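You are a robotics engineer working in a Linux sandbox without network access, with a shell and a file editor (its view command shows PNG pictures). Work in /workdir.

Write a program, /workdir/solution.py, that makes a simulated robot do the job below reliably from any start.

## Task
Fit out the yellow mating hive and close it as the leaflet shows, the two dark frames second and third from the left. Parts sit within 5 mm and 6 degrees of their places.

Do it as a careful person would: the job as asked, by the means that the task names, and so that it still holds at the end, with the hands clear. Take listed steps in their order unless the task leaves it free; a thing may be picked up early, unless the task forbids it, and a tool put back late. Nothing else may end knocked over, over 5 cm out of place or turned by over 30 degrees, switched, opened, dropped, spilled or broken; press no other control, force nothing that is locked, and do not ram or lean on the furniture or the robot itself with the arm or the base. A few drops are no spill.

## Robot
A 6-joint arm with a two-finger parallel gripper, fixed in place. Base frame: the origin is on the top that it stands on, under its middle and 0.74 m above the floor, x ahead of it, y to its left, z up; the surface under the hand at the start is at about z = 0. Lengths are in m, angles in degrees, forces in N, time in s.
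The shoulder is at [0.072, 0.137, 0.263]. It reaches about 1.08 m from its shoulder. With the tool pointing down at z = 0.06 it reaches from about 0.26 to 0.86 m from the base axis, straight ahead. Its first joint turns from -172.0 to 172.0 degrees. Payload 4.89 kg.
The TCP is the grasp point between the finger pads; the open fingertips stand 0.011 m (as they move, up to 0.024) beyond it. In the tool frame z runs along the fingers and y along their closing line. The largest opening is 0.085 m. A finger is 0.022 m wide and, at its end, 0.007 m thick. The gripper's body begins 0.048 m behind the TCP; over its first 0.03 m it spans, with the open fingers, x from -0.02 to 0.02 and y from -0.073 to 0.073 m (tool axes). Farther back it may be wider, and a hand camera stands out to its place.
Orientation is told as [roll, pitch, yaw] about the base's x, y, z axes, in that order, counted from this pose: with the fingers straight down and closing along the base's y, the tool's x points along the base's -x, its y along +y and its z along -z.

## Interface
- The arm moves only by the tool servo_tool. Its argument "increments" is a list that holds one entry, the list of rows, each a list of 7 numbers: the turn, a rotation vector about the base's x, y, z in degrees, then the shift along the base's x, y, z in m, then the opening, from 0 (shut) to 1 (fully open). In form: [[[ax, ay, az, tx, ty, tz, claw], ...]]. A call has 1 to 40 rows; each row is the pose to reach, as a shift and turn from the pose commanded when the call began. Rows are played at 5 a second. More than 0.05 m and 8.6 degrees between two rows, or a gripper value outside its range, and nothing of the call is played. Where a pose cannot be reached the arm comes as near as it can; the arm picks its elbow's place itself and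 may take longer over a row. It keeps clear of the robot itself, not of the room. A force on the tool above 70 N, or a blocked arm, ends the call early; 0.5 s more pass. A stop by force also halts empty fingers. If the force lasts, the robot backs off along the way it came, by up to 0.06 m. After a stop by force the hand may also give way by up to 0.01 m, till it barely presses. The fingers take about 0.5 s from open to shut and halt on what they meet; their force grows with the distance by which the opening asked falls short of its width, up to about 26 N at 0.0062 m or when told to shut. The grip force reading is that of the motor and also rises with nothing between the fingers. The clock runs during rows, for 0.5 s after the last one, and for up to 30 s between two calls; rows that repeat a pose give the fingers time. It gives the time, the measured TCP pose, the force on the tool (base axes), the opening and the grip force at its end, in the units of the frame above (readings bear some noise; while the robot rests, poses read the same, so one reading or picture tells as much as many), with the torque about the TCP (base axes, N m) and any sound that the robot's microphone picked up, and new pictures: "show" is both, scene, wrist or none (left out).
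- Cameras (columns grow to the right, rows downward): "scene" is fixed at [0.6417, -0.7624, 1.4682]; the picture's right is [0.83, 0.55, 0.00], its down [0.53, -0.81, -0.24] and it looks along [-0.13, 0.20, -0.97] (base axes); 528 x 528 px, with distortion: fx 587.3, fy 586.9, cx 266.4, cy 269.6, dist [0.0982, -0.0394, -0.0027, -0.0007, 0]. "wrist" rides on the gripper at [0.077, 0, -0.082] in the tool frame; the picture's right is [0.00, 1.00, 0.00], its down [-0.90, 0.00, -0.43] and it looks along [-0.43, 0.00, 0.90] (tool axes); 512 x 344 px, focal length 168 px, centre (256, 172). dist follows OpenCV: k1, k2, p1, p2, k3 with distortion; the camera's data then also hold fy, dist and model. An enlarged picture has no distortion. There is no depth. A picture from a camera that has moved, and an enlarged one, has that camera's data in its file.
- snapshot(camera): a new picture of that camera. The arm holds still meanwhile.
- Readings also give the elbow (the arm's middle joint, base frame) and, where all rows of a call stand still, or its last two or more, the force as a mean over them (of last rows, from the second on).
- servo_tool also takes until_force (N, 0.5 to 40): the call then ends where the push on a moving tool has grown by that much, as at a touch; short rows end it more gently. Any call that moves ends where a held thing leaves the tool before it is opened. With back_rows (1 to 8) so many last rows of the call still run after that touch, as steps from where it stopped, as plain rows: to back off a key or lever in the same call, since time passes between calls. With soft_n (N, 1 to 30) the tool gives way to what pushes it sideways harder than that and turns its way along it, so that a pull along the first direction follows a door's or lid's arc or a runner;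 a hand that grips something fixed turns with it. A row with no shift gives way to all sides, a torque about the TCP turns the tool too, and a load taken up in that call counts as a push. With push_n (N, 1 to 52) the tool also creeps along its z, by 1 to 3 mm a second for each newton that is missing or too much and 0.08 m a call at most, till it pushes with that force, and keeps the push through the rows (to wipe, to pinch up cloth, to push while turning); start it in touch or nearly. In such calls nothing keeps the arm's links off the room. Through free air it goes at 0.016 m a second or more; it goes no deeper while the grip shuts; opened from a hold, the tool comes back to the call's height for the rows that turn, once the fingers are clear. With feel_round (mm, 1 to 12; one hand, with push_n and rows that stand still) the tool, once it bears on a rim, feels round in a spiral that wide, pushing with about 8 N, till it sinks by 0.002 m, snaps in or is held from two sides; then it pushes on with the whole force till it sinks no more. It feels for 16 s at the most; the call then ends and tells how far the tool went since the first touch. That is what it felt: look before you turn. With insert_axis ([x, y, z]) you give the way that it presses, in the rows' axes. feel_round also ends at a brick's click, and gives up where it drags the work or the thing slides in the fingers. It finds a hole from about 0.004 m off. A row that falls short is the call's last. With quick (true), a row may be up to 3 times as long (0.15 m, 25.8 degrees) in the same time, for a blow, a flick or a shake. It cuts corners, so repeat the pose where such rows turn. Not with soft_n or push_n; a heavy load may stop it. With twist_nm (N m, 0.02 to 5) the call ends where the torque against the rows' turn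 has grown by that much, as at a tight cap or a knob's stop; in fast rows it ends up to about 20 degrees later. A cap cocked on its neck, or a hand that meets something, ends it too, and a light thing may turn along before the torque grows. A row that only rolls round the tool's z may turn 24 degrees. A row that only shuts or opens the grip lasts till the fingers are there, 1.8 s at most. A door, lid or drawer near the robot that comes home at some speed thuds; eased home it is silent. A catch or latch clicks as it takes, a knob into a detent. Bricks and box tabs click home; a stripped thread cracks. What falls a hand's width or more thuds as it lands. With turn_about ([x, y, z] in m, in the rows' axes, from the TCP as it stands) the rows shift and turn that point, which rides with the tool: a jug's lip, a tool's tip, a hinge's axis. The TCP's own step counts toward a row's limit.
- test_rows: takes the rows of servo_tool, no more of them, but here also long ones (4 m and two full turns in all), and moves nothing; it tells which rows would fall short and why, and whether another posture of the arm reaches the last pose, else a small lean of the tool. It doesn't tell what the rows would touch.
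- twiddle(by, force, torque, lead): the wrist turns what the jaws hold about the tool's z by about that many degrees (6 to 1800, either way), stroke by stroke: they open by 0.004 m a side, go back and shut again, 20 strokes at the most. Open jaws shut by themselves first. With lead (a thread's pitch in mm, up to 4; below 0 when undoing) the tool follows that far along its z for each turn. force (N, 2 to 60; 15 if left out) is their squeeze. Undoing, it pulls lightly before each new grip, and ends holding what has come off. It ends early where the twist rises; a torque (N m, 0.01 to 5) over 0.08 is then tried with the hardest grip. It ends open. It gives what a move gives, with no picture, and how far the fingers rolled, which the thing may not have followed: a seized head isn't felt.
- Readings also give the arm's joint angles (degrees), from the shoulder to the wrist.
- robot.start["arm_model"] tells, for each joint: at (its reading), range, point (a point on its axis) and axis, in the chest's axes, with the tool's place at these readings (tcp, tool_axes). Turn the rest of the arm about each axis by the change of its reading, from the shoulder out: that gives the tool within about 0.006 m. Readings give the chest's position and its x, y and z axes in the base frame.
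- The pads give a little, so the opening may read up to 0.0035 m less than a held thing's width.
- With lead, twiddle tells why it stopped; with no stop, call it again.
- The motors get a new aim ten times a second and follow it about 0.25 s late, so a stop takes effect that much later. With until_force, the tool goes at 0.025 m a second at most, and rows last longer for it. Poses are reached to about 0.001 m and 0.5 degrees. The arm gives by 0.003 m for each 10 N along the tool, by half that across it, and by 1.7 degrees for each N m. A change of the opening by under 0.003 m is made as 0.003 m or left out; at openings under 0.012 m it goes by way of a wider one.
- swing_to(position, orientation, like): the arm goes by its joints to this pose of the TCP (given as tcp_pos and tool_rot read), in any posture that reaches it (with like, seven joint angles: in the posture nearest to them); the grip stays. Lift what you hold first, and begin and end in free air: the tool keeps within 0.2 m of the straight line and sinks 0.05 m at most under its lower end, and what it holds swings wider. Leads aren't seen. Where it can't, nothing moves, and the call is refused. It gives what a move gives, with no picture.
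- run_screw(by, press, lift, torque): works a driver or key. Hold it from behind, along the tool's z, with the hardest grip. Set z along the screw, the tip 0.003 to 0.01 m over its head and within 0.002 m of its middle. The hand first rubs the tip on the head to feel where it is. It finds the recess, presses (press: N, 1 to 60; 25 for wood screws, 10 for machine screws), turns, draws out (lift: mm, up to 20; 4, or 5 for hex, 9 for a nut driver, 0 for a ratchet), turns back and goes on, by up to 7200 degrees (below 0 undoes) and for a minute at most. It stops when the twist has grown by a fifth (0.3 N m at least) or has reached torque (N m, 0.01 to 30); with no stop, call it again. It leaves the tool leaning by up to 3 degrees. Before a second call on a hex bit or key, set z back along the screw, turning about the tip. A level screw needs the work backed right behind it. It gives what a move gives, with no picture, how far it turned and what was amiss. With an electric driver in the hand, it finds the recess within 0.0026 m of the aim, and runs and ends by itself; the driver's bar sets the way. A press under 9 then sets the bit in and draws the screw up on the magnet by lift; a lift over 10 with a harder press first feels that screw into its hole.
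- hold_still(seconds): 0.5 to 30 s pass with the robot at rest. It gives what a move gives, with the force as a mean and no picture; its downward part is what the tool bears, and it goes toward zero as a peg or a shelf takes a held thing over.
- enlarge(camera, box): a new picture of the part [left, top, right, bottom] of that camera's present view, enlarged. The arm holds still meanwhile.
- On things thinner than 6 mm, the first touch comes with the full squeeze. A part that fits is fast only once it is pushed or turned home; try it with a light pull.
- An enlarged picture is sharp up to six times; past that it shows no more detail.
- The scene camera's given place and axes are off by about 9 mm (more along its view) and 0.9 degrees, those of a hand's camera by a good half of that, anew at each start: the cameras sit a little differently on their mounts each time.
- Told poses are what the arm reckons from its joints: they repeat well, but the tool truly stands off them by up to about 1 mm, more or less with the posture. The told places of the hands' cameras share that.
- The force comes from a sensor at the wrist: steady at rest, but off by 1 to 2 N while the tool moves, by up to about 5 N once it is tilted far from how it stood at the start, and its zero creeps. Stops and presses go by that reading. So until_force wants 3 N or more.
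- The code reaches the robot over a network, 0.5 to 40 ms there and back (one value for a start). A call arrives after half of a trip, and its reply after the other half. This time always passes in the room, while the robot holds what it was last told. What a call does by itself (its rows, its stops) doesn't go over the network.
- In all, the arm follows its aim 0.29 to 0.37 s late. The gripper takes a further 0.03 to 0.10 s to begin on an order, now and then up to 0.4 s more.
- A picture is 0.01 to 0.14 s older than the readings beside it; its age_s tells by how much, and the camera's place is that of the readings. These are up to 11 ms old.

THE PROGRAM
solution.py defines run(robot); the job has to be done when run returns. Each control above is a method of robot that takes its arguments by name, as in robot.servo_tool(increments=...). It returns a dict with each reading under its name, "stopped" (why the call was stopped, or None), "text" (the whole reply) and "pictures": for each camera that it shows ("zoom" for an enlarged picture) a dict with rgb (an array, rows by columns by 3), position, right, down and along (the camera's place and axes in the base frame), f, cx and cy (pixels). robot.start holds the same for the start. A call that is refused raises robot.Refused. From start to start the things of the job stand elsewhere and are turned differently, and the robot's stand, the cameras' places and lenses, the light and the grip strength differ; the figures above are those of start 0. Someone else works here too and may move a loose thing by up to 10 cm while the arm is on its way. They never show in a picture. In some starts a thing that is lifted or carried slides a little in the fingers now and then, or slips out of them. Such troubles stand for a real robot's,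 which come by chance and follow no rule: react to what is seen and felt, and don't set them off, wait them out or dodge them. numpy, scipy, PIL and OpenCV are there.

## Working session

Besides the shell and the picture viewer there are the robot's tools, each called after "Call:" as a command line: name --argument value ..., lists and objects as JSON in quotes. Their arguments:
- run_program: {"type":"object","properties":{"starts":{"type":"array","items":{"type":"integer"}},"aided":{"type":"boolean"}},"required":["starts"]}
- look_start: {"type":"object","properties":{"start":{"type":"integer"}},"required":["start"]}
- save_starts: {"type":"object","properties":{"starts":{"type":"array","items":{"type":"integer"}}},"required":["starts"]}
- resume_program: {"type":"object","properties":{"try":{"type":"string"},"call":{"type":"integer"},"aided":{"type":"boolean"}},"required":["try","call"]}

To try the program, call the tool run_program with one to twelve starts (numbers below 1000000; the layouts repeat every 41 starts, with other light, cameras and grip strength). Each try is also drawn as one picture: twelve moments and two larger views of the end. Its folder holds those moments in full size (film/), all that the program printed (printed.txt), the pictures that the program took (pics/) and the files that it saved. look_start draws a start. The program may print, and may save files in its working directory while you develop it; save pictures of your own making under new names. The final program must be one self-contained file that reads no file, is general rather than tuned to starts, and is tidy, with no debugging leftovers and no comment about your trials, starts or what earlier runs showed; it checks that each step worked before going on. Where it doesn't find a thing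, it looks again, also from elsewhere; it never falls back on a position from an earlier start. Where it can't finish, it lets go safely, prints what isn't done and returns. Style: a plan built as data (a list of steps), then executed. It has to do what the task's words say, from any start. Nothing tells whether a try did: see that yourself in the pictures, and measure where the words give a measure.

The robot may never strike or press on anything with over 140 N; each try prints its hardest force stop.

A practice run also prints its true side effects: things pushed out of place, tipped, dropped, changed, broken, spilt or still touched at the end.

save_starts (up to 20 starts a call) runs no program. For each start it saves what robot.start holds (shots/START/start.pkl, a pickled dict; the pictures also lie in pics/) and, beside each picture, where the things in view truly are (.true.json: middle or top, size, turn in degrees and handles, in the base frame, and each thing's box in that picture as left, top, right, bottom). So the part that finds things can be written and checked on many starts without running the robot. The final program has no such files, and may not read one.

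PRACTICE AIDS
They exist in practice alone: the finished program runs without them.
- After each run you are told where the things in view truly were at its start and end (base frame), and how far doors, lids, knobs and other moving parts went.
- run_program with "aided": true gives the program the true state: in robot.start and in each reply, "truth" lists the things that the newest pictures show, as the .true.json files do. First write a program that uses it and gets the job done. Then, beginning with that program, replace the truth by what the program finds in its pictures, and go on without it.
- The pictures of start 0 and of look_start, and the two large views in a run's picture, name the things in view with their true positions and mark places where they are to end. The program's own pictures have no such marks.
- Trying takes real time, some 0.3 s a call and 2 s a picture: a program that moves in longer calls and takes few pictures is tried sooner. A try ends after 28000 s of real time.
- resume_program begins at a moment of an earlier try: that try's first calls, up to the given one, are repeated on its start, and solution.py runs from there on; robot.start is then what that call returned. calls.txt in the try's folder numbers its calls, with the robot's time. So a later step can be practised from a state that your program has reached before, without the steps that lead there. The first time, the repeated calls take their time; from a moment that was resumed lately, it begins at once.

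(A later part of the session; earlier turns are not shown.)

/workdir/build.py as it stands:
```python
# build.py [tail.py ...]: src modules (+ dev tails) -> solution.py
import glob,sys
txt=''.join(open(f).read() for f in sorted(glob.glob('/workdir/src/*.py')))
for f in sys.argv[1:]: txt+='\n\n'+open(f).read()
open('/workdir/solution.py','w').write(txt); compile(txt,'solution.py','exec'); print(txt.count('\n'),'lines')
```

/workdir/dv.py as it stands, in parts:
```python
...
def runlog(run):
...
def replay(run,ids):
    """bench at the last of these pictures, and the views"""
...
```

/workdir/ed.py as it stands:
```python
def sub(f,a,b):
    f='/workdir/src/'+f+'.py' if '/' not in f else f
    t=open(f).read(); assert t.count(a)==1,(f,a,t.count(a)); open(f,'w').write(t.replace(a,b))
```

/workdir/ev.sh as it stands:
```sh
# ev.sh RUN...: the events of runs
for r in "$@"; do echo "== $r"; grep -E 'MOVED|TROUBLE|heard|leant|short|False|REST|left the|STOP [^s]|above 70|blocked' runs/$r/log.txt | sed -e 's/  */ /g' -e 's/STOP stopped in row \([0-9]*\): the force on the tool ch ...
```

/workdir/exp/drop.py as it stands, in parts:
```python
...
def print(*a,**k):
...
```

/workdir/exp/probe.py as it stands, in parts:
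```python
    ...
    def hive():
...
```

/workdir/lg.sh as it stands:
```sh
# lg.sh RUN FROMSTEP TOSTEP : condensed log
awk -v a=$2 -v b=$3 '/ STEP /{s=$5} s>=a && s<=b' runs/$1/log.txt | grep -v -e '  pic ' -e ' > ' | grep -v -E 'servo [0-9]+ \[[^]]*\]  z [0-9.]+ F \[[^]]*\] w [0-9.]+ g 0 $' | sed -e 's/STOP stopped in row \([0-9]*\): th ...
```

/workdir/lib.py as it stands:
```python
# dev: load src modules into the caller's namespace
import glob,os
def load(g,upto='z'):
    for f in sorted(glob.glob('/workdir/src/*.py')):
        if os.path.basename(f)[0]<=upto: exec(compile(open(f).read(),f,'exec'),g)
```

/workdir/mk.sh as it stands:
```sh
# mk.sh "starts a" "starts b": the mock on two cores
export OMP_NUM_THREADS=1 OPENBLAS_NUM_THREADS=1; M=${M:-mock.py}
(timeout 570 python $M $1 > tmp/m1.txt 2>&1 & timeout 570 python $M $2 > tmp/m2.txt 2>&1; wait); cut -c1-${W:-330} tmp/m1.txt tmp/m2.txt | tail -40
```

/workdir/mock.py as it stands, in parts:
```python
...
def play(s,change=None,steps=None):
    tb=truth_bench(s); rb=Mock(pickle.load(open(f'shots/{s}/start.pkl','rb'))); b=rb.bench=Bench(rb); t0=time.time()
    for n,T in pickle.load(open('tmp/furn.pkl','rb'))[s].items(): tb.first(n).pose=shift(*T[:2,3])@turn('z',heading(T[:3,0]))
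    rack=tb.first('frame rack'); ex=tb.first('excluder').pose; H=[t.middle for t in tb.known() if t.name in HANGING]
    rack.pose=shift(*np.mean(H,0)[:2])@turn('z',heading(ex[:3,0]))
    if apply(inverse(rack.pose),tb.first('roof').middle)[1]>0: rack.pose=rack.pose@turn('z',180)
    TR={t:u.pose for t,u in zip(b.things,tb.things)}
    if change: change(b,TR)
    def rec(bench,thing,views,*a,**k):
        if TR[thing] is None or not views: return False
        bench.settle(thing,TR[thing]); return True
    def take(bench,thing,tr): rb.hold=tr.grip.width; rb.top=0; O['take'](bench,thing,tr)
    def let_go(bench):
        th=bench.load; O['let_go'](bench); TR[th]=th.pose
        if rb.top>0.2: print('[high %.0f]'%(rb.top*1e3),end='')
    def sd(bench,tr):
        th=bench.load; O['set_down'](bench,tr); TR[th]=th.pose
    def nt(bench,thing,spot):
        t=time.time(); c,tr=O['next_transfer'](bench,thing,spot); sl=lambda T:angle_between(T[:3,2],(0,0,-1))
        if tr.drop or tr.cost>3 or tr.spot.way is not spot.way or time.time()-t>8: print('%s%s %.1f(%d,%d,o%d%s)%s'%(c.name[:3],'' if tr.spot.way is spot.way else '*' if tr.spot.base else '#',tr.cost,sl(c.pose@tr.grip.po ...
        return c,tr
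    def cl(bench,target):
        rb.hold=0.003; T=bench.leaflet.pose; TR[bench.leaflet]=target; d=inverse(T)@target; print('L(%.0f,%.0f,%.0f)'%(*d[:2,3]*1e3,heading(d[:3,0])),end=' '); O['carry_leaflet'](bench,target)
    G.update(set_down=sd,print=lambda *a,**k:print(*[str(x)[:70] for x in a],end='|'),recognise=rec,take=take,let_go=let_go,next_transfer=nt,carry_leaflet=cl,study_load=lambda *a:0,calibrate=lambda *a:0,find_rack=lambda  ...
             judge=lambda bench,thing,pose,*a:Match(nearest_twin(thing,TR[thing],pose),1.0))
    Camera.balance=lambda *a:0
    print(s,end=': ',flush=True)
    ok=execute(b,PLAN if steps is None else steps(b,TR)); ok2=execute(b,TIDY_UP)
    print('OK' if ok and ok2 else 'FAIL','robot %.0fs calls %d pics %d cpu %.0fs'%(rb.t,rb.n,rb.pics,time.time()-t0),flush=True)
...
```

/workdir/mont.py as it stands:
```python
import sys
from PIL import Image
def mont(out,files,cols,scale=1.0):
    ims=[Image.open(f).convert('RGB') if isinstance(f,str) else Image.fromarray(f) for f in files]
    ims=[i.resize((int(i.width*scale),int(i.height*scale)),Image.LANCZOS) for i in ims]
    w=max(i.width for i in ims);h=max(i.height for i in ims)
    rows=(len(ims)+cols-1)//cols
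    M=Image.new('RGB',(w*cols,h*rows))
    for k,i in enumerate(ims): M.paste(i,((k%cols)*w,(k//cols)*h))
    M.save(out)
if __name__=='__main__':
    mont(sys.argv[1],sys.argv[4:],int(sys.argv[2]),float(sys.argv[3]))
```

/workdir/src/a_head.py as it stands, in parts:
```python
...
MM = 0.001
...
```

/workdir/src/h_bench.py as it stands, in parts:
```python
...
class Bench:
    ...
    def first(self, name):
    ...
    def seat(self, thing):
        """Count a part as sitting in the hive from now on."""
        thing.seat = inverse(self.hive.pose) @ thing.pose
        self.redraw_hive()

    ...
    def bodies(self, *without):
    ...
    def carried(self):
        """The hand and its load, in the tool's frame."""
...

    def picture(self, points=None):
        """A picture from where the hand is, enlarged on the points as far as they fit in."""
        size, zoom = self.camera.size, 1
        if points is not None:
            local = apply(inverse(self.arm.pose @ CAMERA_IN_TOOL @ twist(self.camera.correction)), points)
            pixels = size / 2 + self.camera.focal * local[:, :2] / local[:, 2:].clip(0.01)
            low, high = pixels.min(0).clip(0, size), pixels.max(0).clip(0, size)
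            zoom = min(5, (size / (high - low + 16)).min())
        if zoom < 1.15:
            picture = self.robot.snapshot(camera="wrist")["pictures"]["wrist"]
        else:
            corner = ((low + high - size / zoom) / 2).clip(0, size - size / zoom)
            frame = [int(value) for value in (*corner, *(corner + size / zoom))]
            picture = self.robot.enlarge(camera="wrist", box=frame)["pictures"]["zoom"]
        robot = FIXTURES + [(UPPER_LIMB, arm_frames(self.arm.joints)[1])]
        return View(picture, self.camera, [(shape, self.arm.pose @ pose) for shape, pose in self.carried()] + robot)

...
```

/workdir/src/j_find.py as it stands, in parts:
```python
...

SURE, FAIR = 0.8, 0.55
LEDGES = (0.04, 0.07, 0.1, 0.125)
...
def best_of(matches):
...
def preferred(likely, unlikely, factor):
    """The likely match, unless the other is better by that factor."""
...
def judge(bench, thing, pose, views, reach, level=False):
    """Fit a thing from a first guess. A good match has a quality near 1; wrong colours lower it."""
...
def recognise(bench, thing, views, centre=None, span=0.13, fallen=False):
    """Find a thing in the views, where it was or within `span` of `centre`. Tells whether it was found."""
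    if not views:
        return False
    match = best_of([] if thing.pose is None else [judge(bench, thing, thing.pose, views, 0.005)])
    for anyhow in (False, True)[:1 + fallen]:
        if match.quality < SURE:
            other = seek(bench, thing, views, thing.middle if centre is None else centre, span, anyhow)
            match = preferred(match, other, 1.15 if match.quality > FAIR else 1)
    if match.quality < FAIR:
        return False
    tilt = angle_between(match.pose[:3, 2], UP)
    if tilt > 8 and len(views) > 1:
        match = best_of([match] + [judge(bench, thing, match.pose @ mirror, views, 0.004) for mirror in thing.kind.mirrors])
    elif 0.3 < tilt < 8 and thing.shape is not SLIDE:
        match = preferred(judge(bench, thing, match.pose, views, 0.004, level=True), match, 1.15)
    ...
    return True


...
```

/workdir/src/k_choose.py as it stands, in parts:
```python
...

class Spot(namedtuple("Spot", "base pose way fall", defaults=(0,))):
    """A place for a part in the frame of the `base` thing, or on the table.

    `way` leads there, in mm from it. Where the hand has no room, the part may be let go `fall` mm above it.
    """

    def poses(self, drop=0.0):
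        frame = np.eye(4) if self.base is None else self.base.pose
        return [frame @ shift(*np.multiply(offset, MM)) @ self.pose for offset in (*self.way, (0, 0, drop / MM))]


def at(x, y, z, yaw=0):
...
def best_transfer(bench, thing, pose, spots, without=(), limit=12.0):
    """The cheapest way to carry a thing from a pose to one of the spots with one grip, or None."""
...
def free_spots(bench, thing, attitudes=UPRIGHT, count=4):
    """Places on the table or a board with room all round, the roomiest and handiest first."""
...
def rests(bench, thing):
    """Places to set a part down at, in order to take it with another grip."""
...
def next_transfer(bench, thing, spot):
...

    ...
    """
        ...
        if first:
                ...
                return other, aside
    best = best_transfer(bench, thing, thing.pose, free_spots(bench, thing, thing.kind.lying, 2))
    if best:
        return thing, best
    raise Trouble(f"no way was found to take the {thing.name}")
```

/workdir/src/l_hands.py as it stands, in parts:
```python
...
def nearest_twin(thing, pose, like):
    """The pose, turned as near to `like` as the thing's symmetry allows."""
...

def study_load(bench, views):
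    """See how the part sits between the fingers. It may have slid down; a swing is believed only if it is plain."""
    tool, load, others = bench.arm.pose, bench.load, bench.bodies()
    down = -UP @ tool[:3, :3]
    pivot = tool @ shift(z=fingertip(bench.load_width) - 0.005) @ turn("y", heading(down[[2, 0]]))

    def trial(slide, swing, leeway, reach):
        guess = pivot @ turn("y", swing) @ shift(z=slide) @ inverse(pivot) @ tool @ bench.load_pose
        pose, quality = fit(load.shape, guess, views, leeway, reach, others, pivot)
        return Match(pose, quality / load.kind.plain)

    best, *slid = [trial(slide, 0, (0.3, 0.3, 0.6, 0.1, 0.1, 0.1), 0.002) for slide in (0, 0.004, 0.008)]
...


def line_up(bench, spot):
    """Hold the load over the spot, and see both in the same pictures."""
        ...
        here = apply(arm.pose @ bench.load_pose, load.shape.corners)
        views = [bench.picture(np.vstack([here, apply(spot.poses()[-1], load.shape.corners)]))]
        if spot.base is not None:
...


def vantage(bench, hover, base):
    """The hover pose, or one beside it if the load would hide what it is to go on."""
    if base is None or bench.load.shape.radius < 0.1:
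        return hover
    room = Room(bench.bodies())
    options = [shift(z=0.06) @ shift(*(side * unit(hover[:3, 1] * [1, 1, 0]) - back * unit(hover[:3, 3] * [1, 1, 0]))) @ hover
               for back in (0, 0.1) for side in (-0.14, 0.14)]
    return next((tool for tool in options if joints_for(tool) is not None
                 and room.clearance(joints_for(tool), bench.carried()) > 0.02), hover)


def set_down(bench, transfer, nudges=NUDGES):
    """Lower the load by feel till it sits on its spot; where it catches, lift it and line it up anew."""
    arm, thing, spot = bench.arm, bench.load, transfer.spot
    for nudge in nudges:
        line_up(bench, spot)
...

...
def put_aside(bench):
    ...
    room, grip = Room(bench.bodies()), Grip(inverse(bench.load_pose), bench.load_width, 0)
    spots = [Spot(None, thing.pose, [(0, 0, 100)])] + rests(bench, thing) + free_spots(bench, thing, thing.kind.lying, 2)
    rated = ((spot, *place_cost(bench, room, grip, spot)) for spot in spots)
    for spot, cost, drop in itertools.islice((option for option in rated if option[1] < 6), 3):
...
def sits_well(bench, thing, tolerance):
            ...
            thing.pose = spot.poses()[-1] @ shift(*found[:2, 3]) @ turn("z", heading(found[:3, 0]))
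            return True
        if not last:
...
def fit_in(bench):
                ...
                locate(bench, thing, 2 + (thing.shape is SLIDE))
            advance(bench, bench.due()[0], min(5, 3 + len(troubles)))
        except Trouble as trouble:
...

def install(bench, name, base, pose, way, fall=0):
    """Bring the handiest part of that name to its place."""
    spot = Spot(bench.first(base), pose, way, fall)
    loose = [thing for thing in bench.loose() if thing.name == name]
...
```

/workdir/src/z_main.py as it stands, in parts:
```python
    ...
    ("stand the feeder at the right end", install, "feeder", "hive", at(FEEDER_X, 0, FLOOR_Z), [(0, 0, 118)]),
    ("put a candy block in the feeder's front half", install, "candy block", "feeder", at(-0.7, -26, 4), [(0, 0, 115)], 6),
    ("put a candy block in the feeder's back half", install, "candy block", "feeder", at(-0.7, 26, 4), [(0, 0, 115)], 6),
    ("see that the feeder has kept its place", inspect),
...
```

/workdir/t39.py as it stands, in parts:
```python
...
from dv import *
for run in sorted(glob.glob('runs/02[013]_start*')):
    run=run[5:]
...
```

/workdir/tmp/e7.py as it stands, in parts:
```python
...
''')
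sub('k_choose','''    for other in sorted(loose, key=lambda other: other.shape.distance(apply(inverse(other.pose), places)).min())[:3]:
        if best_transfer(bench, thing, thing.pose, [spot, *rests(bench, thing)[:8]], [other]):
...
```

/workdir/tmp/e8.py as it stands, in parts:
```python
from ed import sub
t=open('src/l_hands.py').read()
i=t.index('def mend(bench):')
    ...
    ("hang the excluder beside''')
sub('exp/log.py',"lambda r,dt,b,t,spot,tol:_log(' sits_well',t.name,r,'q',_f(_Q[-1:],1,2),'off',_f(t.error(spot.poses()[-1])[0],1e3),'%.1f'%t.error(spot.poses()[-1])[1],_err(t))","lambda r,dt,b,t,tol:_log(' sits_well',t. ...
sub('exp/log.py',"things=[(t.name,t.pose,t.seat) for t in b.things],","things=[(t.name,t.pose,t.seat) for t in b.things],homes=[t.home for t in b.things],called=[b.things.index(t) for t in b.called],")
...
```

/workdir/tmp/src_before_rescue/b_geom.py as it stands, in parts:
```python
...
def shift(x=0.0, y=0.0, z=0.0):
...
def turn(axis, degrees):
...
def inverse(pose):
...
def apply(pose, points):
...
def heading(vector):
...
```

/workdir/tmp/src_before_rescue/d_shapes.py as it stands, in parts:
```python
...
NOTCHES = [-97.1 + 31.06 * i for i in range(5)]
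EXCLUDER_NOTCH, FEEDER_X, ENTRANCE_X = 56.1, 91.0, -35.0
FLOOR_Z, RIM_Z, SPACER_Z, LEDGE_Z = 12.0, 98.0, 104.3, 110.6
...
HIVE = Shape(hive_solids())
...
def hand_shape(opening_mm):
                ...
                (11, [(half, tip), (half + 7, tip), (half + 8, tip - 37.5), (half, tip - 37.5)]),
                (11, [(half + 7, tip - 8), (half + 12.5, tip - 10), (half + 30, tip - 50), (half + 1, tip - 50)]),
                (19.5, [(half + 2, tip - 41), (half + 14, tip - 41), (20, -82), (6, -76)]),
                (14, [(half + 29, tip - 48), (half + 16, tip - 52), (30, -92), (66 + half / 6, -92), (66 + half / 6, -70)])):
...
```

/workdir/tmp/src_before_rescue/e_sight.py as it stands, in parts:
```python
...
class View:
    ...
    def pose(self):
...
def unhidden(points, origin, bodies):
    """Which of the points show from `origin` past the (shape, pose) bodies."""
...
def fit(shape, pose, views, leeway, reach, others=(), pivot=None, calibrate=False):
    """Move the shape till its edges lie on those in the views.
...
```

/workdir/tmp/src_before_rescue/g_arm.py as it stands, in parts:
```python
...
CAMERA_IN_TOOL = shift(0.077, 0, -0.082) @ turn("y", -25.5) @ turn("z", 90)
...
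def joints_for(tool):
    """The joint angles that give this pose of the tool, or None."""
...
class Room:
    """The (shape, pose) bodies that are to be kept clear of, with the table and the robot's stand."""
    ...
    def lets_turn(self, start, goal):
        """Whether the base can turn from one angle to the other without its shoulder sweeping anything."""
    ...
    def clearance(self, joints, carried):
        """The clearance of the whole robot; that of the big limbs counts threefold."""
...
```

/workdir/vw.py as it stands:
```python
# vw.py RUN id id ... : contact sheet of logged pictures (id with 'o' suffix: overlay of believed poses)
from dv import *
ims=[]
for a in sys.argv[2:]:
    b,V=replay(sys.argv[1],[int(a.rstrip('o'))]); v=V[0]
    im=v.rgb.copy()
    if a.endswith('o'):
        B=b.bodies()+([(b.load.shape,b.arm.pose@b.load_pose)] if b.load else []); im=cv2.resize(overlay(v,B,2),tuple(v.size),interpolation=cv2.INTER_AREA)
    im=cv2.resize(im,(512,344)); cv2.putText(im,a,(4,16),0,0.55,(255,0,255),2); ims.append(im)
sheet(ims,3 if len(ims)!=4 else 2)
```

View /workdir/tmp/a.png

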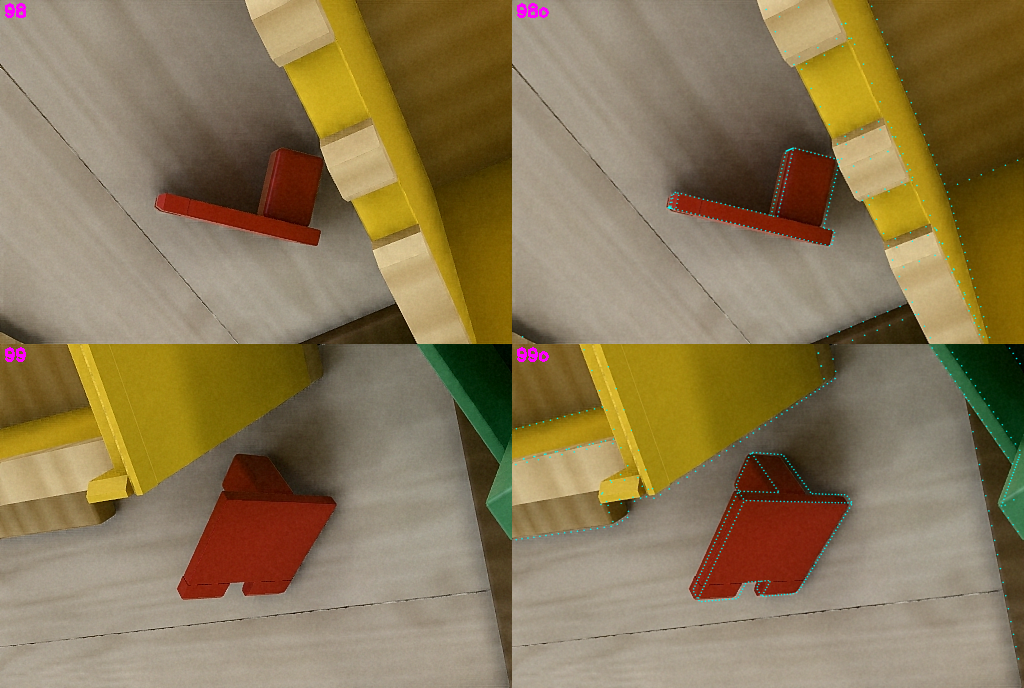

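```bash
cd /workdir && cat > tmp/e9.py <<'EOF'
from ed import sub
import re
sub('d_shapes','''                (11, [(half + 7, tip - 8), (half + 12.5, tip - 10), (half + 30, tip - 50), (half + 1, tip - 50)]),
''','''                (11, [(half + 7, tip - 6), (half + 12.8, tip - 6), (half + 12.8, tip - 22), (half + 7, tip - 22)]),
                (11, [(half + 7, tip - 22), (half + 12.8, tip - 22), (half + 30, tip - 48), (half + 1, tip - 50)]),
''')
sub('k_choose','''class Spot(namedtuple("Spot", "base pose way fall", defaults=(0,))):
    """A place for a part in the frame of the `base` thing, or on the table.

    `way` leads there, in mm from it. Where the hand has no room, the part may be let go `fall` mm above it.
    """

    def poses(self, drop=0.0):
        frame = np.eye(4) if self.base is None else self.base.pose
        return [frame @ shift(*np.multiply(offset, MM)) @ self.pose for offset in (*self.way, (0, 0, drop / MM))]
''','''class Spot(namedtuple("Spot", "base pose way fall cant", defaults=(0, 0))):
    """A place for a part in the frame of the `base` thing, or on the table.

    `way` leads there, in mm from it. To make room for the hand, the part may be let go `fall` mm above
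    its place, or go in canted about y and right itself when it is let go.
    """

    @property
    def frame(self):
        return np.eye(4) if self.base is None else self.base.pose

    @property
    def goal(self):
        return self.frame @ self.pose

    def poses(self, drop=0.0):
        """The poses that the part is carried through."""
        foot = shift(*self.pose[:3, 3])
        canted = foot @ turn("y", self.cant) @ inverse(foot) @ self.pose
        return [self.frame @ shift(*np.multiply(offset, MM)) @ canted for offset in (*self.way, (0, 0, drop / MM))]
''')
for f in ('k_choose','l_hands'):
    t=open(f'src/{f}.py').read().replace('.poses()[-1]','.goal'); open(f'src/{f}.py','w').write(t)
sub('k_choose','''    best = best_transfer(bench, thing, thing.pose, free_spots(bench, thing, thing.kind.lying, 2))
    if best:
        return thing, best
''','''    for attitudes in (thing.kind.lying, (thing.pose,)):
        best = best_transfer(bench, thing, thing.pose, free_spots(bench, thing, attitudes, 2))
        if best:
            return thing, best
''')
t=open('src/l_hands.py').read()
i,j=t.index('def study_load'),t.index('def line_up')
t=t[:i]+'''def study_load(bench, views):
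    """See how the part sits between the fingers, where it may have slid down."""
    tool, load = bench.arm.pose, bench.load
    best, *slid = [fit(load.shape, shift(z=-slide) @ tool @ bench.load_pose, views, (0.3, 0.3, 0.6, 0.1, 0.1, 0.1), 0.002,
                       bench.bodies()) for slide in (0, 0.004, 0.008)]
    best = preferred(best, best_of(slid), 1.1)
    if best.quality > 0.3 * load.kind.plain:
        bench.load_pose = inverse(tool) @ best.pose


'''+t[j:]
i,j=t.index('def vantage'),t.index('def set_down')
t=t[:i]+'''def vantage(bench, hover, base):
    """The hover pose, or one beside it if the load would hide the hive."""
    if base is None or bench.load.shape.radius < 0.1:
        return hover
    room, rim = Room(bench.bodies()), apply(bench.hive.pose, HIVE.wire[HIVE.wire[:, 2] > 0.09][::5])
    options = [shift(*apply(turn("z", azimuth), (aside, 0, 0.05))) @ hover
               for aside in (0.12, 0.16, 0.2, 0.25) for azimuth in range(0, 360, 30)]
    options.sort(key=lambda tool: np.linalg.norm((tool - hover)[:3, 3]) - min(bench.sight_of(rim, tool), 0.7) / 2)
    return next((tool for tool in options if joints_for(tool) is not None
                 and np.abs(joints_for(tool) - joints_for(hover)).max() < 60
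                 and room.lets_turn(bench.arm.joints[0], joints_for(tool)[0])
                 and room.clearance(joints_for(tool), bench.carried()) > 0.02), hover)


'''+t[j:]
open('src/l_hands.py','w').write(t)
sub('l_hands','''    if base is None or bench.load.shape.radius < 0.1:''','''    if base is None or bench.load.shape.radius < 0.1 or joints_for(hover) is None:''')
sub('h_bench','''    def picture(self, points=None):''','''    def sight_of(self, points, tool):
        """The share of the points that the camera sees past the hand and its load, in this pose of the tool."""
        eye = tool @ CAMERA_IN_TOOL
        local = apply(inverse(eye), points)
        framed = (np.abs(local[:, :2]) * self.camera.focal < local[:, 2:] * self.camera.size / 2).all(1)
        return (framed & unhidden(points, eye[:3, 3], [(shape, tool @ pose) for shape, pose in self.carried()])).mean()

    def picture(self, points=None):''')
sub('l_hands','''    spots = [Spot(None, thing.pose, [(0, 0, 100)])] + rests(bench, thing) + free_spots(bench, thing, thing.kind.lying, 2)
''','''    came_from_ground = apply(thing.pose, thing.shape.corners)[:, 2].min() < thing.kind.floor + 0.015
    spots = [Spot(None, thing.pose, [(0, 0, 100)])] * came_from_ground + rests(bench, thing)
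    spots += free_spots(bench, thing, thing.kind.lying, 2)
''')
sub('l_hands','match = judge(bench, thing, spot.goal, views, 0.004)','match = judge(bench, thing, spot.goal, views, 0.004, level=True)')
sub('l_hands','''            found = inverse(spot.goal) @ nearest_twin(thing, match.pose, spot.goal)
            thing.pose = spot.goal @ shift(*found[:2, 3]) @ turn("z", heading(found[:3, 0]))
            return True''','''            return True''')
sub('h_bench','''        """Count a part as sitting in the hive from now on."""
        thing.seat = inverse(self.hive.pose) @ thing.pose
''','''        """Count a part as sitting level on its spot from now on."""
        found = inverse(thing.spot.goal) @ nearest_twin(thing, thing.pose, thing.spot.goal)
        thing.pose = thing.spot.goal @ shift(*found[:2, 3]) @ turn("z", heading(found[:3, 0]))
        thing.seat = inverse(self.hive.pose) @ thing.pose
''')
sub('l_hands','def install(bench, name, base, pose, way, fall=0):','def install(bench, name, base, *place):')
sub('l_hands','spot = Spot(bench.first(base), pose, way, fall)','spot = Spot(bench.first(base), *place)')
sub('l_hands','min(5, 3 + len(troubles))','min(6, 4 + len(troubles))')
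sub('j_find','''    match = best_of([] if thing.pose is None''','''    fair = FAIR if thing.seat is None else FAINT
    match = best_of([] if thing.pose is None''')
sub('j_find','''1.15 if match.quality > FAIR else 1)
    if match.quality < FAIR:''','''1.15 if match.quality > fair else 1)
    if match.quality < fair:''')
sub('j_find','SURE, FAIR = 0.8, 0.55','SURE, FAIR, FAINT = 0.8, 0.55, 0.35')
sub('z_main','''at(-0.7, -26, 4), [(0, 0, 115)], 6),''','''at(0.5, -26, 4), [(0, 0, 115)], 6, -3.3),''')
sub('z_main','''at(-0.7, 26, 4), [(0, 0, 115)], 6),''','''at(0.5, 26, 4), [(0, 0, 115)], 6, -3.3),''')
sub('d_shapes','56.1, 91.0, -35.0','56.1, 90.0, -35.0')
for f in ('exp/log.py','mock.py'):
    t=open(f).read().replace('.poses()[-1]','.goal'); open(f,'w').write(t)
t=open('mock.py').read().replace("judge=lambda bench,thing,pose,*a:","judge=lambda bench,thing,pose,*a,**k:"); open('mock.py','w').write(t)
EOF
PYTHONPATH=. python tmp/e9.py && grep -n "goal" src/*.py | grep -v "g_arm" | cut -c1-170; python build.py && W=330 bash mk.sh "0 1 17" "8 18 22"
```

```text
src/h_bench.py:40:        found = inverse(thing.spot.goal) @ nearest_twin(thing, thing.pose, thing.spot.goal)
src/h_bench.py:41:        thing.pose = thing.spot.goal @ shift(*found[:2, 3]) @ turn("z", heading(found[:3, 0]))
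src/k_choose.py:21:    def goal(self):
src/k_choose.py:106:    spots = [(spot, spot.goal) for spot in spots]
src/k_choose.py:110:        for spot, goal in spots if start is not None else ():
src/k_choose.py:111:            tool = goal @ grip.pose
src/k_choose.py:112:            end = joints_for(tool) if points_down(goal, grip) else None
src/k_choose.py:200:        second = best_transfer(bench, thing, rest.goal, [spot], limit=min(10, cost - 2))
src/k_choose.py:208:    places = thing.middle, spot.goal[:3, 3]
src/l_hands.py:66:        views = [bench.picture(np.vstack([here, apply(spot.goal, load.shape.corners)]))]
src/l_hands.py:116:            thing.pose = spot.goal
src/l_hands.py:171:        match = judge(bench, thing, spot.goal, views, 0.004, level=True)
src/l_hands.py:173:        distance, angle = thing.error(spot.goal)
src/l_hands.py:187:            distance, angle = taker.error(taker.spot.goal)
src/l_hands.py:197:    if thing.error(thing.spot.goal)[0] < 0.006 and sits_well(bench, thing, tolerance):
1919 lines
0: L(0,0,-12) ent* 6.5(5,59,o12) exc 4.0(11,11,o7,d4) dar 3.6(31,31,o7) pal 4.2(0,0,o12,d4) pal 4.9(31,31,o12) OK robot 696s calls 221 pics 116 cpu 23s
1: L(40,10,-20) can# 0.0(0,0,o12)43s ent* 3.2(28,30,o12) exc 3.7(11,11,o7) pal 4.2(0,0,o12,d4) L(-34,-23,20) OK robot 774s calls 249 pics 127 cpu 68s
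17: L(0,70,8) L(-10,10,-8) ent* 3.7(54,0,o7) exc 3.0(11,11,o7,d4) pal 4.2(0,0,o12,d4) [high 216][high 202]L(11,-79,-0) OK robot 773s calls 250 pics 122 cpu 26s
8: L(0,0,-24) ent* 2.8(1,29,o7) exc 4.0(11,11,o7,d4) pal 4.2(0,0,o12,d4) pal 3.5(31,31,o12) [high 211]L(0,0,24) OK robot 741s calls 236 pics 120 cpu 24s
18: L(90,80,-8) ent* 4.9(8,45,o4) exc 3.0(11,11,o7,d4) pal 4.2(0,0,o12,d4) L(-78,-92,8) OK robot 724s calls 229 pics 120 cpu 24s
22: L(45,60,-12) exc 3.0(11,11,o7,d4) pal 4.3(0,0,o12,d4) L(-32,-68,12) OK robot 703s calls 221 pics 114 cpu 23s
```

```bash
cd /workdir && python build.py exp/log.py
```

```text
2019 lines
```

Call:
run_program --starts '[0,5,8,23,24,25]' --aided true

```text
start 0: the program ran to its end; ended at 859 s after 346 calls; force stops 0; side effects: none; picture: runs/028_start0/film.png
truly, at the start (base frame, m): mating hive body middle [0.46, -0.33, 0.059], turned 0.0 degrees; pale wax frame middle [0.035, -0.322, 0.06], turned -5.0 degrees; dark comb frame middle [0.215, -0.337, 0.06], turned -5.0 degrees; dark comb frame middle [0.08, -0.326, 0.06], turned -5.0 degrees; pale wax frame middle [0.17, -0.334, 0.06], turned -5.0 degrees; pale wax frame middle [0.26, -0.341, 0.06], turned -5.0 degrees; bee candy block middle [0.842, -0.551, 0.053], turned 50.0 degrees; bee candy block middle [0.85, -0.267, 0.053], turned 89.0 degrees; entrance slide middle [0.859, -0.48, 0.014], turned 33.0 degrees; hive feeder middle [0.665, -0.348, 0.056], turned -157.0 degrees; queen excluder middle [0.125, -0.33, 0.057], turned -5.0 degrees; crown board middle [0.643, -0.524, 0.019], turned -161.0 degrees; queen cage middle [0.745, -0.295, 0.037], turned 34.0 degrees; feed hole cork middle [0.915, -0.357, 0.019], turned 179.0 degrees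; hive roof middle [0.132, -0.506, 0.039], turned -5.0 degrees; mating hive leaflet middle [0.421, 0.024, 0.133], turned -12.0 degrees
truly, at the end (base frame, m): mating hive body middle [0.465, -0.329, 0.059], turned 0.0 degrees; pale wax frame middle [0.493, -0.311, 0.068], turned 0.0 degrees; dark comb frame middle [0.399, -0.311, 0.068], turned 0.0 degrees; dark comb frame middle [0.431, -0.311, 0.068], turned 0.0 degrees; pale wax frame middle [0.461, -0.31, 0.068], turned 0.0 degrees; pale wax frame middle [0.369, -0.309, 0.068], turned 0.0 degrees; entrance slide middle [0.43, -0.389, 0.038], turned 0.0 degrees; queen excluder middle [0.522, -0.311, 0.065], turned 0.0 degrees; crown board middle [0.466, -0.31, 0.124], turned 0.0 degrees; queen cage middle [0.417, -0.31, 0.106], turned 10.0 degrees; feed hole cork middle [0.556, -0.309, 0.124], turned 121.0 degrees; hive roof middle [0.466, -0.309, 0.131], turned 0.0 degrees
ALL DONE
calls 346 pics 120 robot s 859 real s 1036

start 5: the program ran to its end; ended at 847 s after 346 calls; force stops 0; side effects: none; picture: runs/028_start5/film.png
truly, at the start (base frame, m): mating hive body middle [0.555, 0.074, 0.059], turned 25.0 degrees; pale wax frame middle [0.246, -0.216, 0.06], turned 45.0 degrees; dark comb frame middle [0.373, -0.089, 0.06], turned 45.0 degrees; dark comb frame middle [0.278, -0.185, 0.06], turned 45.0 degrees; pale wax frame middle [0.341, -0.121, 0.06], turned 45.0 degrees; pale wax frame middle [0.405, -0.057, 0.06], turned 45.0 degrees; bee candy block middle [0.78, 0.191, 0.053], turned -104.0 degrees; bee candy block middle [0.74, 0.306, 0.053], turned -135.0 degrees; entrance slide middle [0.839, 0.309, 0.025], turned 53.0 degrees; hive feeder middle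 [0.681, 0.278, 0.056], turned -142.0 degrees; queen excluder middle [0.309, -0.153, 0.057], turned 45.0 degrees; crown board middle [0.922, 0.202, 0.019], turned 47.0 degrees; queen cage middle [0.751, 0.368, 0.037], turned -91.0 degrees; feed hole cork middle [0.838, 0.44, 0.019], turned -32.0 degrees; hive roof middle [0.449, -0.261, 0.039], turned 45.0 degrees; mating hive leaflet middle [0.3, 0.345, 0.133], turned 46.0 degrees
truly, at the end (base frame, m): mating hive body middle [0.556, 0.074, 0.059], turned 25.0 degrees; pale wax frame middle [0.543, 0.09, 0.068], turned -155.0 degrees; dark comb frame middle [0.488, 0.063, 0.068], turned 25.0 degrees; dark comb frame middle [0.515, 0.077, 0.068], turned -155.0 degrees; pale wax frame middle [0.572, 0.103, 0.068], turned 25.0 degrees; pale wax frame middle [0.459, 0.05, 0.068], turned 25.0 degrees; entrance slide middle [0.55, 0.005, 0.039], turned 25.0 degrees; queen excluder middle [0.599, 0.116, 0.065], turned 25.0 degrees; crown board middle [0.548, 0.091, 0.124], turned 25.0 degrees; queen cage middle [0.503, 0.07, 0.106], turned -161.0 degrees; feed hole cork middle [0.63, 0.129, 0.124], turned -124.0 degrees; hive roof middle [0.549, 0.092, 0.131], turned 25.0 degrees
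ALL DONE
calls 346 pics 118 robot s 847 real s 1001

start 8: the program ran to its end; ended at 874 s after 360 calls; force stops 0; side effects: none; picture: runs/028_start8/film.png
truly, at the start (base frame, m): mating hive body middle [0.478, -0.341, 0.059], turned 0.0 degrees; pale wax frame middle [0.033, -0.33, 0.06], turned 0.0 degrees; dark comb frame middle [0.213, -0.33, 0.06], turned 0.0 degrees; dark comb frame middle [0.078, -0.33, 0.06], turned 0.0 degrees; pale wax frame middle [0.168, -0.33, 0.06], turned 0.0 degrees; pale wax frame middle [0.258, -0.33, 0.06], turned 0.0 degrees; bee candy block middle [0.753, -0.422, 0.053], turned -172.0 degrees; bee candy block middle [0.754, -0.301, 0.053], turned 34.0 degrees; entrance slide middle [0.796, -0.379, 0.024], turned -9.0 degrees; hive feeder middle [0.67, -0.369, 0.056], turned 161.0 degrees; queen excluder middle [0.123, -0.33, 0.057], turned 0.0 degrees; crown board middle [0.775, -0.518, 0.019], turned 0.0 degrees; queen cage middle [0.81, -0.3, 0.039], turned 0.0 degrees; feed hole cork middle [0.974, -0.343, 0.011], turned -54.0 degrees; hive roof middle [0.239, -0.511, 0.039], turned 1.0 degrees; mating hive leaflet middle [0.414, 0.042, 0.133], turned 1.0 degrees
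truly, at the end (base frame, m): mating hive body middle [0.481, -0.341, 0.059], turned 0.0 degrees; entrance slide middle [0.446, -0.4, 0.038], turned 0.0 degrees; hive roof middle [0.48, -0.322, 0.131], turned 0.0 degrees
ALL DONE
calls 360 pics 122 robot s 874 real s 1039

start 23: the program ran to its end; ended at 801 s after 325 calls; force stops 0; side effects: none; picture: runs/028_start23/film.png
truly, at the start (base frame, m): mating hive body middle [0.637, -0.046, 0.059], turned -49.0 degrees; pale wax frame middle [0.254, -0.28, 0.06], turned 44.0 degrees; dark comb frame middle [0.382, -0.153, 0.06], turned 44.0 degrees; dark comb frame middle [0.286, -0.248, 0.06], turned 44.0 degrees; pale wax frame middle [0.35, -0.185, 0.06], turned 44.0 degrees; pale wax frame middle [0.414, -0.122, 0.06], turned 44.0 degrees; bee candy block middle [0.68, 0.198, 0.053], turned 14.0 degrees; bee candy block middle [0.85, 0.266, 0.053], turned 56.0 degrees; entrance slide middle [0.886, 0.221, 0.025], turned -54.0 degrees; hive feeder middle [0.742, 0.117, 0.056], turned -133.0 degrees; queen excluder middle [0.318, -0.216, 0.057], turned 44.0 degrees; crown board middle [0.913, 0.102, 0.019], turned 44.0 degrees; queen cage middle [0.844, 0.158, 0.037], turned 55.0 degrees; feed hole cork middle [0.906, 0.391, 0.011], turned 66.0 degrees; hive roof middle [0.391, -0.389, 0.039], turned -122.0 degrees; mating hive leaflet middle [0.318, 0.297, 0.133], turned 39.0 degrees
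truly, at the end (base frame, m): mating hive body middle [0.637, -0.046, 0.059], turned -49.0 degrees; pale wax frame middle [0.648, -0.031, 0.068], turned 131.0 degrees; dark comb frame middle [0.607, 0.016, 0.068], turned 131.0 degrees; dark comb frame middle [0.628, -0.007, 0.068], turned 131.0 degrees; pale wax frame middle [0.588, 0.04, 0.068], turned 131.0 degrees; pale wax frame middle [0.668, -0.055, 0.068], turned 131.0 degrees; entrance slide middle [0.569, -0.058, 0.038], turned -49.0 degrees; queen excluder middle [0.687, -0.078, 0.065], turned 131.0 degrees; crown board middle [0.651, -0.034, 0.124], turned -49.0 degrees; queen cage middle [0.619, 0.003, 0.106], turned 17.0 degrees; feed hole cork middle [0.709, -0.102, 0.124], turned -16.0 degrees; hive roof middle [0.65, -0.034, 0.131], turned -50.0 degrees
ALL DONE
calls 325 pics 114 robot s 801 real s 966

start 24: the program ran to its end; ended at 211 s after 96 calls; force stops 0; side effects: nuc slide is still touched; picture: runs/028_start24/film.png
truly, at the start (base frame, m): mating hive body middle [0.612, 0.039, 0.059], turned 145.0 degrees; pale wax frame middle [0.261, -0.217, 0.06], turned 47.0 degrees; dark comb frame middle [0.383, -0.085, 0.06], turned 47.0 degrees; dark comb frame middle [0.292, -0.184, 0.06], turned 47.0 degrees; pale wax frame middle [0.353, -0.118, 0.06], turned 47.0 degrees; pale wax frame middle [0.413, -0.052, 0.06], turned 47.0 degrees; bee candy block middle [0.829, 0.321, 0.053], turned -39.0 degrees; bee candy block middle [0.706, 0.313, 0.053], turned -159.0 degrees; entrance slide middle [0.855, 0.281, 0.032], turned 39.0 degrees; hive feeder middle [0.689, 0.24, 0.056], turned 39.0 degrees; queen excluder middle [0.322, -0.151, 0.057], turned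 47.0 degrees; crown board middle [0.917, 0.184, 0.019], turned -156.0 degrees; queen cage middle [0.78, 0.399, 0.037], turned -156.0 degrees; feed hole cork middle [0.832, 0.404, 0.019], turned -47.0 degrees; hive roof middle [0.444, -0.266, 0.039], turned 46.0 degrees
truly, at the end (base frame, m): mating hive body middle [0.608, 0.033, 0.059], turned 145.0 degrees; pale wax frame middle [0.261, -0.217, 0.06], turned 47.0 degrees; dark comb frame middle [0.383, -0.085, 0.06], turned 47.0 degrees; dark comb frame middle [0.292, -0.184, 0.06], turned 47.0 degrees; pale wax frame middle [0.353, -0.118, 0.06], turned 47.0 degrees; pale wax frame middle [0.413, -0.052, 0.06], turned 47.0 degrees; bee candy block middle [0.829, 0.321, 0.053], turned -39.0 degrees; bee candy block middle [0.706, 0.313, 0.053], turned -159.0 degrees; entrance slide middle [0.676, 0.07, 0.09], turned 145.0 degrees; hive feeder middle [0.689, 0.24, 0.056], turned 39.0 degrees; queen excluder middle [0.322, -0.151, 0.057], turned 47.0 degrees; crown board middle [0.917, 0.184, 0.019], turned -156.0 degrees; queen cage middle [0.78, 0.399, 0.037], turned -156.0 degrees; feed hole cork middle [0.832, 0.404, 0.019], turned -47.0 degrees; hive roof middle [0.444, -0.266, 0.039], turned 46.0 degrees; feeder board middle [0.828, 0.243, 0.027], turned 39.0 degrees
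)
    ~~~~~~^^^^^^^^^^^^^^^^^^^
  File "solution.py", line 2012, in act
    _D.states.append(dict(_state(b),step=i)); _log('STEP',i,st[0]); globals()[st[1].__name__](b,*a)
                                                                    ~~~~~~~~~~~~~~~~~~~~~~~~~^^^^^^
  File "solution.py", line 1759, in install
    fit_in(bench)
    ~~~~~~^^^^^^^
  File "solution.py", line 1745, in fit_in
    recover(bench)
    ~~~~~~~^^^^^^^
  File "solution.py", line 1967, in new
    t=_tm.time(); r=old(*a,**k)
                    ~~~^^^^^^^^
  File "solution.py", line 1679, in recover
    put_aside(bench)
    ~~~~~~~~~^^^^^^^
  File "solution.py", line 1663, in put_aside
    spots = [Spot(None, thing.pose, [(0, 0, 100)])] * came_from_ground + rests(bench, thing)
            ~~~~~~~~~~~~~~~~~~~~~~~~~~~~~~~~~~~~~~~~^~~~~~~~~~~~~~~~~~
TypeError: can't multiply sequence by non-int of type 'numpy.bool'

calls 96 pics 40 robot s 211 real s 371

start 25: the program ran to its end; ended at 862 s after 350 calls; force stops 0; side effects: none; picture: runs/028_start25/film.png
truly, at the start (base frame, m): mating hive body middle [0.564, 0.024, 0.059], turned -74.0 degrees; pale wax frame middle [0.253, -0.286, 0.06], turned 48.0 degrees; dark comb frame middle [0.374, -0.153, 0.06], turned 48.0 degrees; dark comb frame middle [0.283, -0.253, 0.06], turned 48.0 degrees; pale wax frame middle [0.343, -0.186, 0.06], turned 48.0 degrees; pale wax frame middle [0.404, -0.12, 0.06], turned 48.0 degrees; bee candy block middle [0.716, 0.248, 0.053], turned 113.0 degrees; bee candy block middle [0.824, 0.146, 0.053], turned -47.0 degrees; entrance slide middle [0.858, 0.207, 0.024], turned -131.0 degrees; hive feeder middle [0.729, 0.145, 0.056], turned -127.0 degrees; queen excluder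 middle [0.313, -0.22, 0.057], turned 48.0 degrees; crown board middle [0.914, 0.111, 0.019], turned 45.0 degrees; queen cage middle [0.761, 0.273, 0.037], turned 83.0 degrees; feed hole cork middle [0.921, 0.382, 0.011], turned 137.0 degrees; hive roof middle [0.458, -0.321, 0.039], turned 48.0 degrees; mating hive leaflet middle [0.335, 0.287, 0.133], turned 52.0 degrees
truly, at the end (base frame, m): mating hive body middle [0.565, 0.023, 0.059], turned -74.0 degrees; hive roof middle [0.582, 0.028, 0.131], turned 106.0 degrees
ALL DONE
calls 350 pics 116 robot s 862 real s 1041
```

```bash
cd /workdir && bash lg.sh 028_start24 3 3 | cut -c1-175; sed -i "s/02\[013\]_start/'+sys.argv[1]+'_start/" t39.py; python t39.py 028; N=10 bash ev.sh 028_start{0,5,8,23,25} | grep -v "frame \[\|excluder \[0\|leaflet"
```

```text
 44 114 267 STEP 3 put the entrance slide in its guides
 51 140 287 recognise entrance slide [20, 21, 22] True q [1.15] [855 283 33] err[-0.5 1.7 0.6] dyaw -0.0 tilt 3.8/3.0 0s
 51 140 287 transfer entrance slide to hive final cost 0.9 lean 13,9 width 15.0 open 39.0 rise 30 drop 0 grip [0.0 -21.3 61.5] 0s
 53 143 290 recognise entrance slide [23] True q [1.07] [854 282 33] err[-0.5 1.5 0.6] dyaw 0.2 tilt 3.7/3.0 0s
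 54 147 293 servo 17 [-10 11 -63] u4.0 z 68.7 F [0.1 0.0 1.3] w 39.3 g 0 
 55 149 295 servo 3 [0 0 0] z 68.9 F [0.1 -0.1 1.7] w 16.0 g 42 
 56 151 297 servo 8 [0 0 30] u12 z 98.5 F [-0.6 0.0 -0.5] w 16.0 g 41 
 57 158 305 servo 30 [-176 -192 25] z 123.2 F [0.5 -0.5 -0.3] w 16.0 g 42 
 59 158 306 load entrance slide [24, 25] q [0.30 0.36] moved [-1.1 0.1 3.8] [0.0 -0.0 -0.0] err[-1.2 -0.9 -2.2] dyaw -0.4 tilt 0.1/4.0
 59 158 307 recognise hive [24, 25] True q [1.52] [612 39 61] err[-0.4 0.4 1.7] dyaw 0.3 tilt 0.1/0.0 0s
 60 162 310 servo 23 [-6 -9 -38] u4.0 z 112.4 F [0.7 -1.2 0.2] w 16.0 g 42 TOUCH13
 61 163 312 servo 5 [6 9 15] z 126.6 F [0.6 -0.3 -0.5] w 16.0 g 42 
 62 165 314 servo 4 [-1 -1 1] z 127.8 F [1.3 -0.3 -0.7] w 16.0 g 42 
 64 165 314 load entrance slide [26, 27] q [0.38 0.34] moved [-0.1 -0.1 0.3] [0.0 -0.0 -0.0] err[-0.6 0.0 -1.9] dyaw -0.4 tilt 0.3/4.0
 64 165 315 recognise hive [26, 27] True q [1.54] [612 39 61] err[-0.2 0.2 2.0] dyaw 0.3 tilt 0.0/0.0 0s
 65 168 318 servo 22 [-6 -7 -42] u4.0 z 112.7 F [0.2 -1.2 0.0] w 16.0 g 42 TOUCH12
 66 170 320 servo 5 [6 8 15] z 128.4 F [0.1 -0.3 -1.0] w 16.0 g 41 
 67 171 321 servo 4 [0 -1 -1] z 127.2 F [0.5 -0.4 -1.0] w 16.0 g 42 
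 69 171 322 load entrance slide [28, 29] q [0.37 0.33] moved [-0.2 -0.2 -0.1] [-0.0 -0.0 -0.0] err[-0.7 -0.0 -2.4] dyaw 0.2 tilt 0.2/4.0
 69 171 322 recognise hive [28, 29] True q [1.36] [612 39 61] err[-0.2 0.3 2.2] dyaw 0.4 tilt 0.0/0.0 0s
 70 175 326 servo 22 [-5 -7 -41] u4.0 z 114.3 F [1.4 0.5 0.9] w 16.0 g 42 TOUCH12
 71 176 328 servo 5 [5 8 14] z 127.8 F [1.1 -0.5 -0.9] w 16.0 g 42 
 72 178 329 servo 4 [-1 -2 0] z 127.6 F [0.9 0.5 0.1] w 16.0 g 41 
 74 178 330 load entrance slide [30, 31] q [0.35 0.32] moved [-0.1 0.3 0.3] [0.0 -0.0 -0.0] err[-0.7 0.1 -2.3] dyaw 0.2 tilt 0.3/4.0
 74 178 331 recognise hive [30, 31] True q [1.53] [612 39 61] err[-0.4 0.4 2.2] dyaw 0.3 tilt 0.0/0.0 0s
 75 182 335 servo 22 [-7 -9 -41] u4.0 z 111.3 F [1.4 0.9 -1.2] w 16.0 g 42 TOUCH13
 76 184 337 servo 5 [6 8 17] z 128.7 F [0.2 -0.5 -0.5] w 16.0 g 42 
 77 185 339 servo 4 [2 2 -1] z 128.3 F [0.9 -0.4 -0.9] w 16.0 g 42 
 79 185 339 load entrance slide [32, 33] q [0.37 0.34] moved [-0.2 -0.2 -0.0] [-0.0 -0.0 -0.0] err[-0.8 -0.0 -2.6] dyaw 0.2 tilt 0.3/4.0
 79 185 340 recognise hive [32, 33] True q [1.52] [610 38 61] err[0.5 0.5 2.1] dyaw 0.1 tilt 0.0/0.0 0s
 80 189 343 servo 23 [-8 -10 -42] u4.0 z 111.4 F [1.4 1.5 0.0] w 16.0 g 41 TOUCH13
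 81 190 345 servo 5 [5 8 17] z 128.9 F [1.0 -0.2 -0.2] w 16.0 g 42 
 82 192 347 servo 4 [1 -1 -1] z 127.9 F [0.8 1.0 -0.2] w 16.0 g 42 
 84 192 348 load entrance slide [34, 35] q [0.36 0.32] moved [0.0 0.1 0.2] [0.0 -0.1 -0.0] err[-0.9 0.5 -2.3] dyaw 0.2 tilt 0.3/4.0
 84 192 348 recognise hive [34, 35] True q [1.37] [610 38 61] err[0.4 0.6 2.1] dyaw 0.2 tilt 0.0/0.0 0s
 85 196 352 servo 22 [-4 -9 -42] u4.0 z 111.2 F [0.8 0.6 -0.2] w 16.0 g 42 TOUCH13
 86 197 354 servo 5 [5 8 17] z 128.2 F [0.2 0.3 -0.9] w 16.0 g 42 
 87 199 355 servo 4 [-2 1 0] z 128.1 F [0.4 0.2 -0.5] w 16.0 g 42 
 89 199 356 load entrance slide [36, 37] q [0.37 0.32] moved [-0.2 -0.0 -0.2] [0.0 -0.0 -0.0] err[-0.8 0.3 -2.9] dyaw 0.2 tilt 0.3/4.0
 89 199 357 recognise hive [36, 37] True q [1.44] [610 38 61] err[0.5 0.6 2.1] dyaw 0.2 tilt 0.1/0.0 0s
 90 202 360 servo 23 [-4 -6 -42] u4.0 z 114.2 F [0.2 -0.4 -0.2] w 16.0 g 42 TOUCH13
 91 204 362 servo 5 [5 8 14] z 127.8 F [0.4 0.2 -1.2] w 16.0 g 42 
 92 206 363 servo 4 [-3 -4 0] z 128.9 F [0.7 -0.2 -0.5] w 16.0 g 42 
 94 206 364 load entrance slide [38, 39] q [0.37 0.32] moved [0.1 0.1 0.3] [-0.0 -0.1 -0.0] err[-0.7 0.3 -2.3] dyaw 0.2 tilt 0.3/3.0
 94 206 365 recognise hive [38, 39] True q [1.57] [610 37 61] err[0.4 0.4 2.1] dyaw 0.1 tilt 0.0/0.0 0s
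 95 209 369 servo 24 [-7 -11 -42] u4.0 z 111.9 F [0.8 -0.3 0.5] w 16.0 g 42 TOUCH14
 96 211 371 servo 5 [5 8 17] z 128.2 F [1.0 0.1 -0.9] w 16.0 g 42 
 96 211 371 TROUBLE the entrance slide would not go into its place
028_start0
   (-1.0 -0.2 z175 yaw 0 t4)->(1.0 -0.2 z63 yaw 0 t0) f(0.0 -0.8 1)
   (-4.0 -0.8 z179 yaw 1 t3)->(-1.0 -0.8 z63 yaw 1 t0) f(-1.0 -1.8 1)
028_start23
   (-3.2 1.5 z180 yaw 1 t3)->(-1.8 1.4 z63 yaw 0 t0) f(-1.5 -1.2 -1)
   (-4.0 -1.2 z180 yaw 0 t3)->(-2.5 -2.5 z63 yaw -1 t0) f(-2.9 -1.3 -1)
028_start24
028_start25
   (-5.3 -1.3 z180 yaw 1 t4)->(-1.2 -1.2 z63 yaw 0 t0) f(-2.0 1.4 0)
   (-5.2 0.3 z180 yaw 1 t3)->(-2.1 0.4 z63 yaw 0 t0) f(-2.2 0.5 0)
028_start5
   (-4.8 2.1 z180 yaw 0 t3)->(-0.9 0.6 z63 yaw 0 t0) f(-1.6 0.2 0)
   (-5.4 -0.9 z179 yaw 0 t3)->(-2.3 -1.2 z63 yaw 0 t0) f(-2.9 -0.3 0)
028_start8
   (-3.0 0.8 z180 yaw 0 t3)->(-1.0 0.8 z63 yaw 0 t0) f(-2.0 -0.8 0)
   (-5.0 -0.8 z180 yaw 0 t3)->(-1.0 -0.8 z63 yaw 0 t0) f(-2.0 -0.8 0)
== 028_start0
 53 139 279 servo 10 [-18 12 -1] z 332.1 F [1.0 -0.2 -0.4] w 39.9 g 0 out of reach, approached as far as the arm can: row 6 (row 6: the arm would meet the robot's body; s
 61 161 307 transfer entrance slide to hive REST cost 6.4 lean 6,60 width 50.0 open 74.0 rise 30 drop 0 grip [-0.0 12.5 48.6] 2s
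 131 329 472 load candy block [46, 47] q [0.71 0.78] moved [0.0 0.4 4.7] [-0.1 -0.0 0.0] err[0.4 0.3 -2.1] dyaw 0.1 tilt 3.5/4.0
== 028_start5
 51 128 283 transfer entrance slide to hive REST cost 1.7 lean 18,9 width 15.0 open 39.0 rise 30 drop 0 grip [-0.0 -14.2 64.4] 8s
== 028_start8
 61 157 320 transfer entrance slide to hive REST cost 2.7 lean 1,29 width 50.0 open 64.0 rise 30 drop 0 grip [-0.0 6.2 61.9] 4s
== 028_start23
== 028_start25
```

```bash
cd /workdir && python vw.py 028_start24 20o 21o 23o 24 26 26o; cat > tmp/h.py <<'EOF'
from dv import *
b,V=replay('028_start24',[24]); S=runlog('028_start24')[0][24]['state']
P=[p for n,p,s in S['things'] if n=='entrance slide'][0]; print('up in slide frame',P[2,:3]); print([ (l['truth']['entrance slide'][0]['tilt'],l['truth']['entrance slide'][0]['centre']) for l in runlog('028_start24')[0][20:26]])
EOF
PYTHONPATH=.:$PYTHONPATH python tmp/h.py
```

```text
up in slide frame [0.002 0.065 0.998]
[(3, [0.855, 0.281, 0.032]), (3, [0.855, 0.281, 0.032]), (3, [0.855, 0.281, 0.032]), (3, [0.855, 0.281, 0.032]), (4, [0.681, 0.078, 0.085]), (4, [0.681, 0.078, 0.085])]
```

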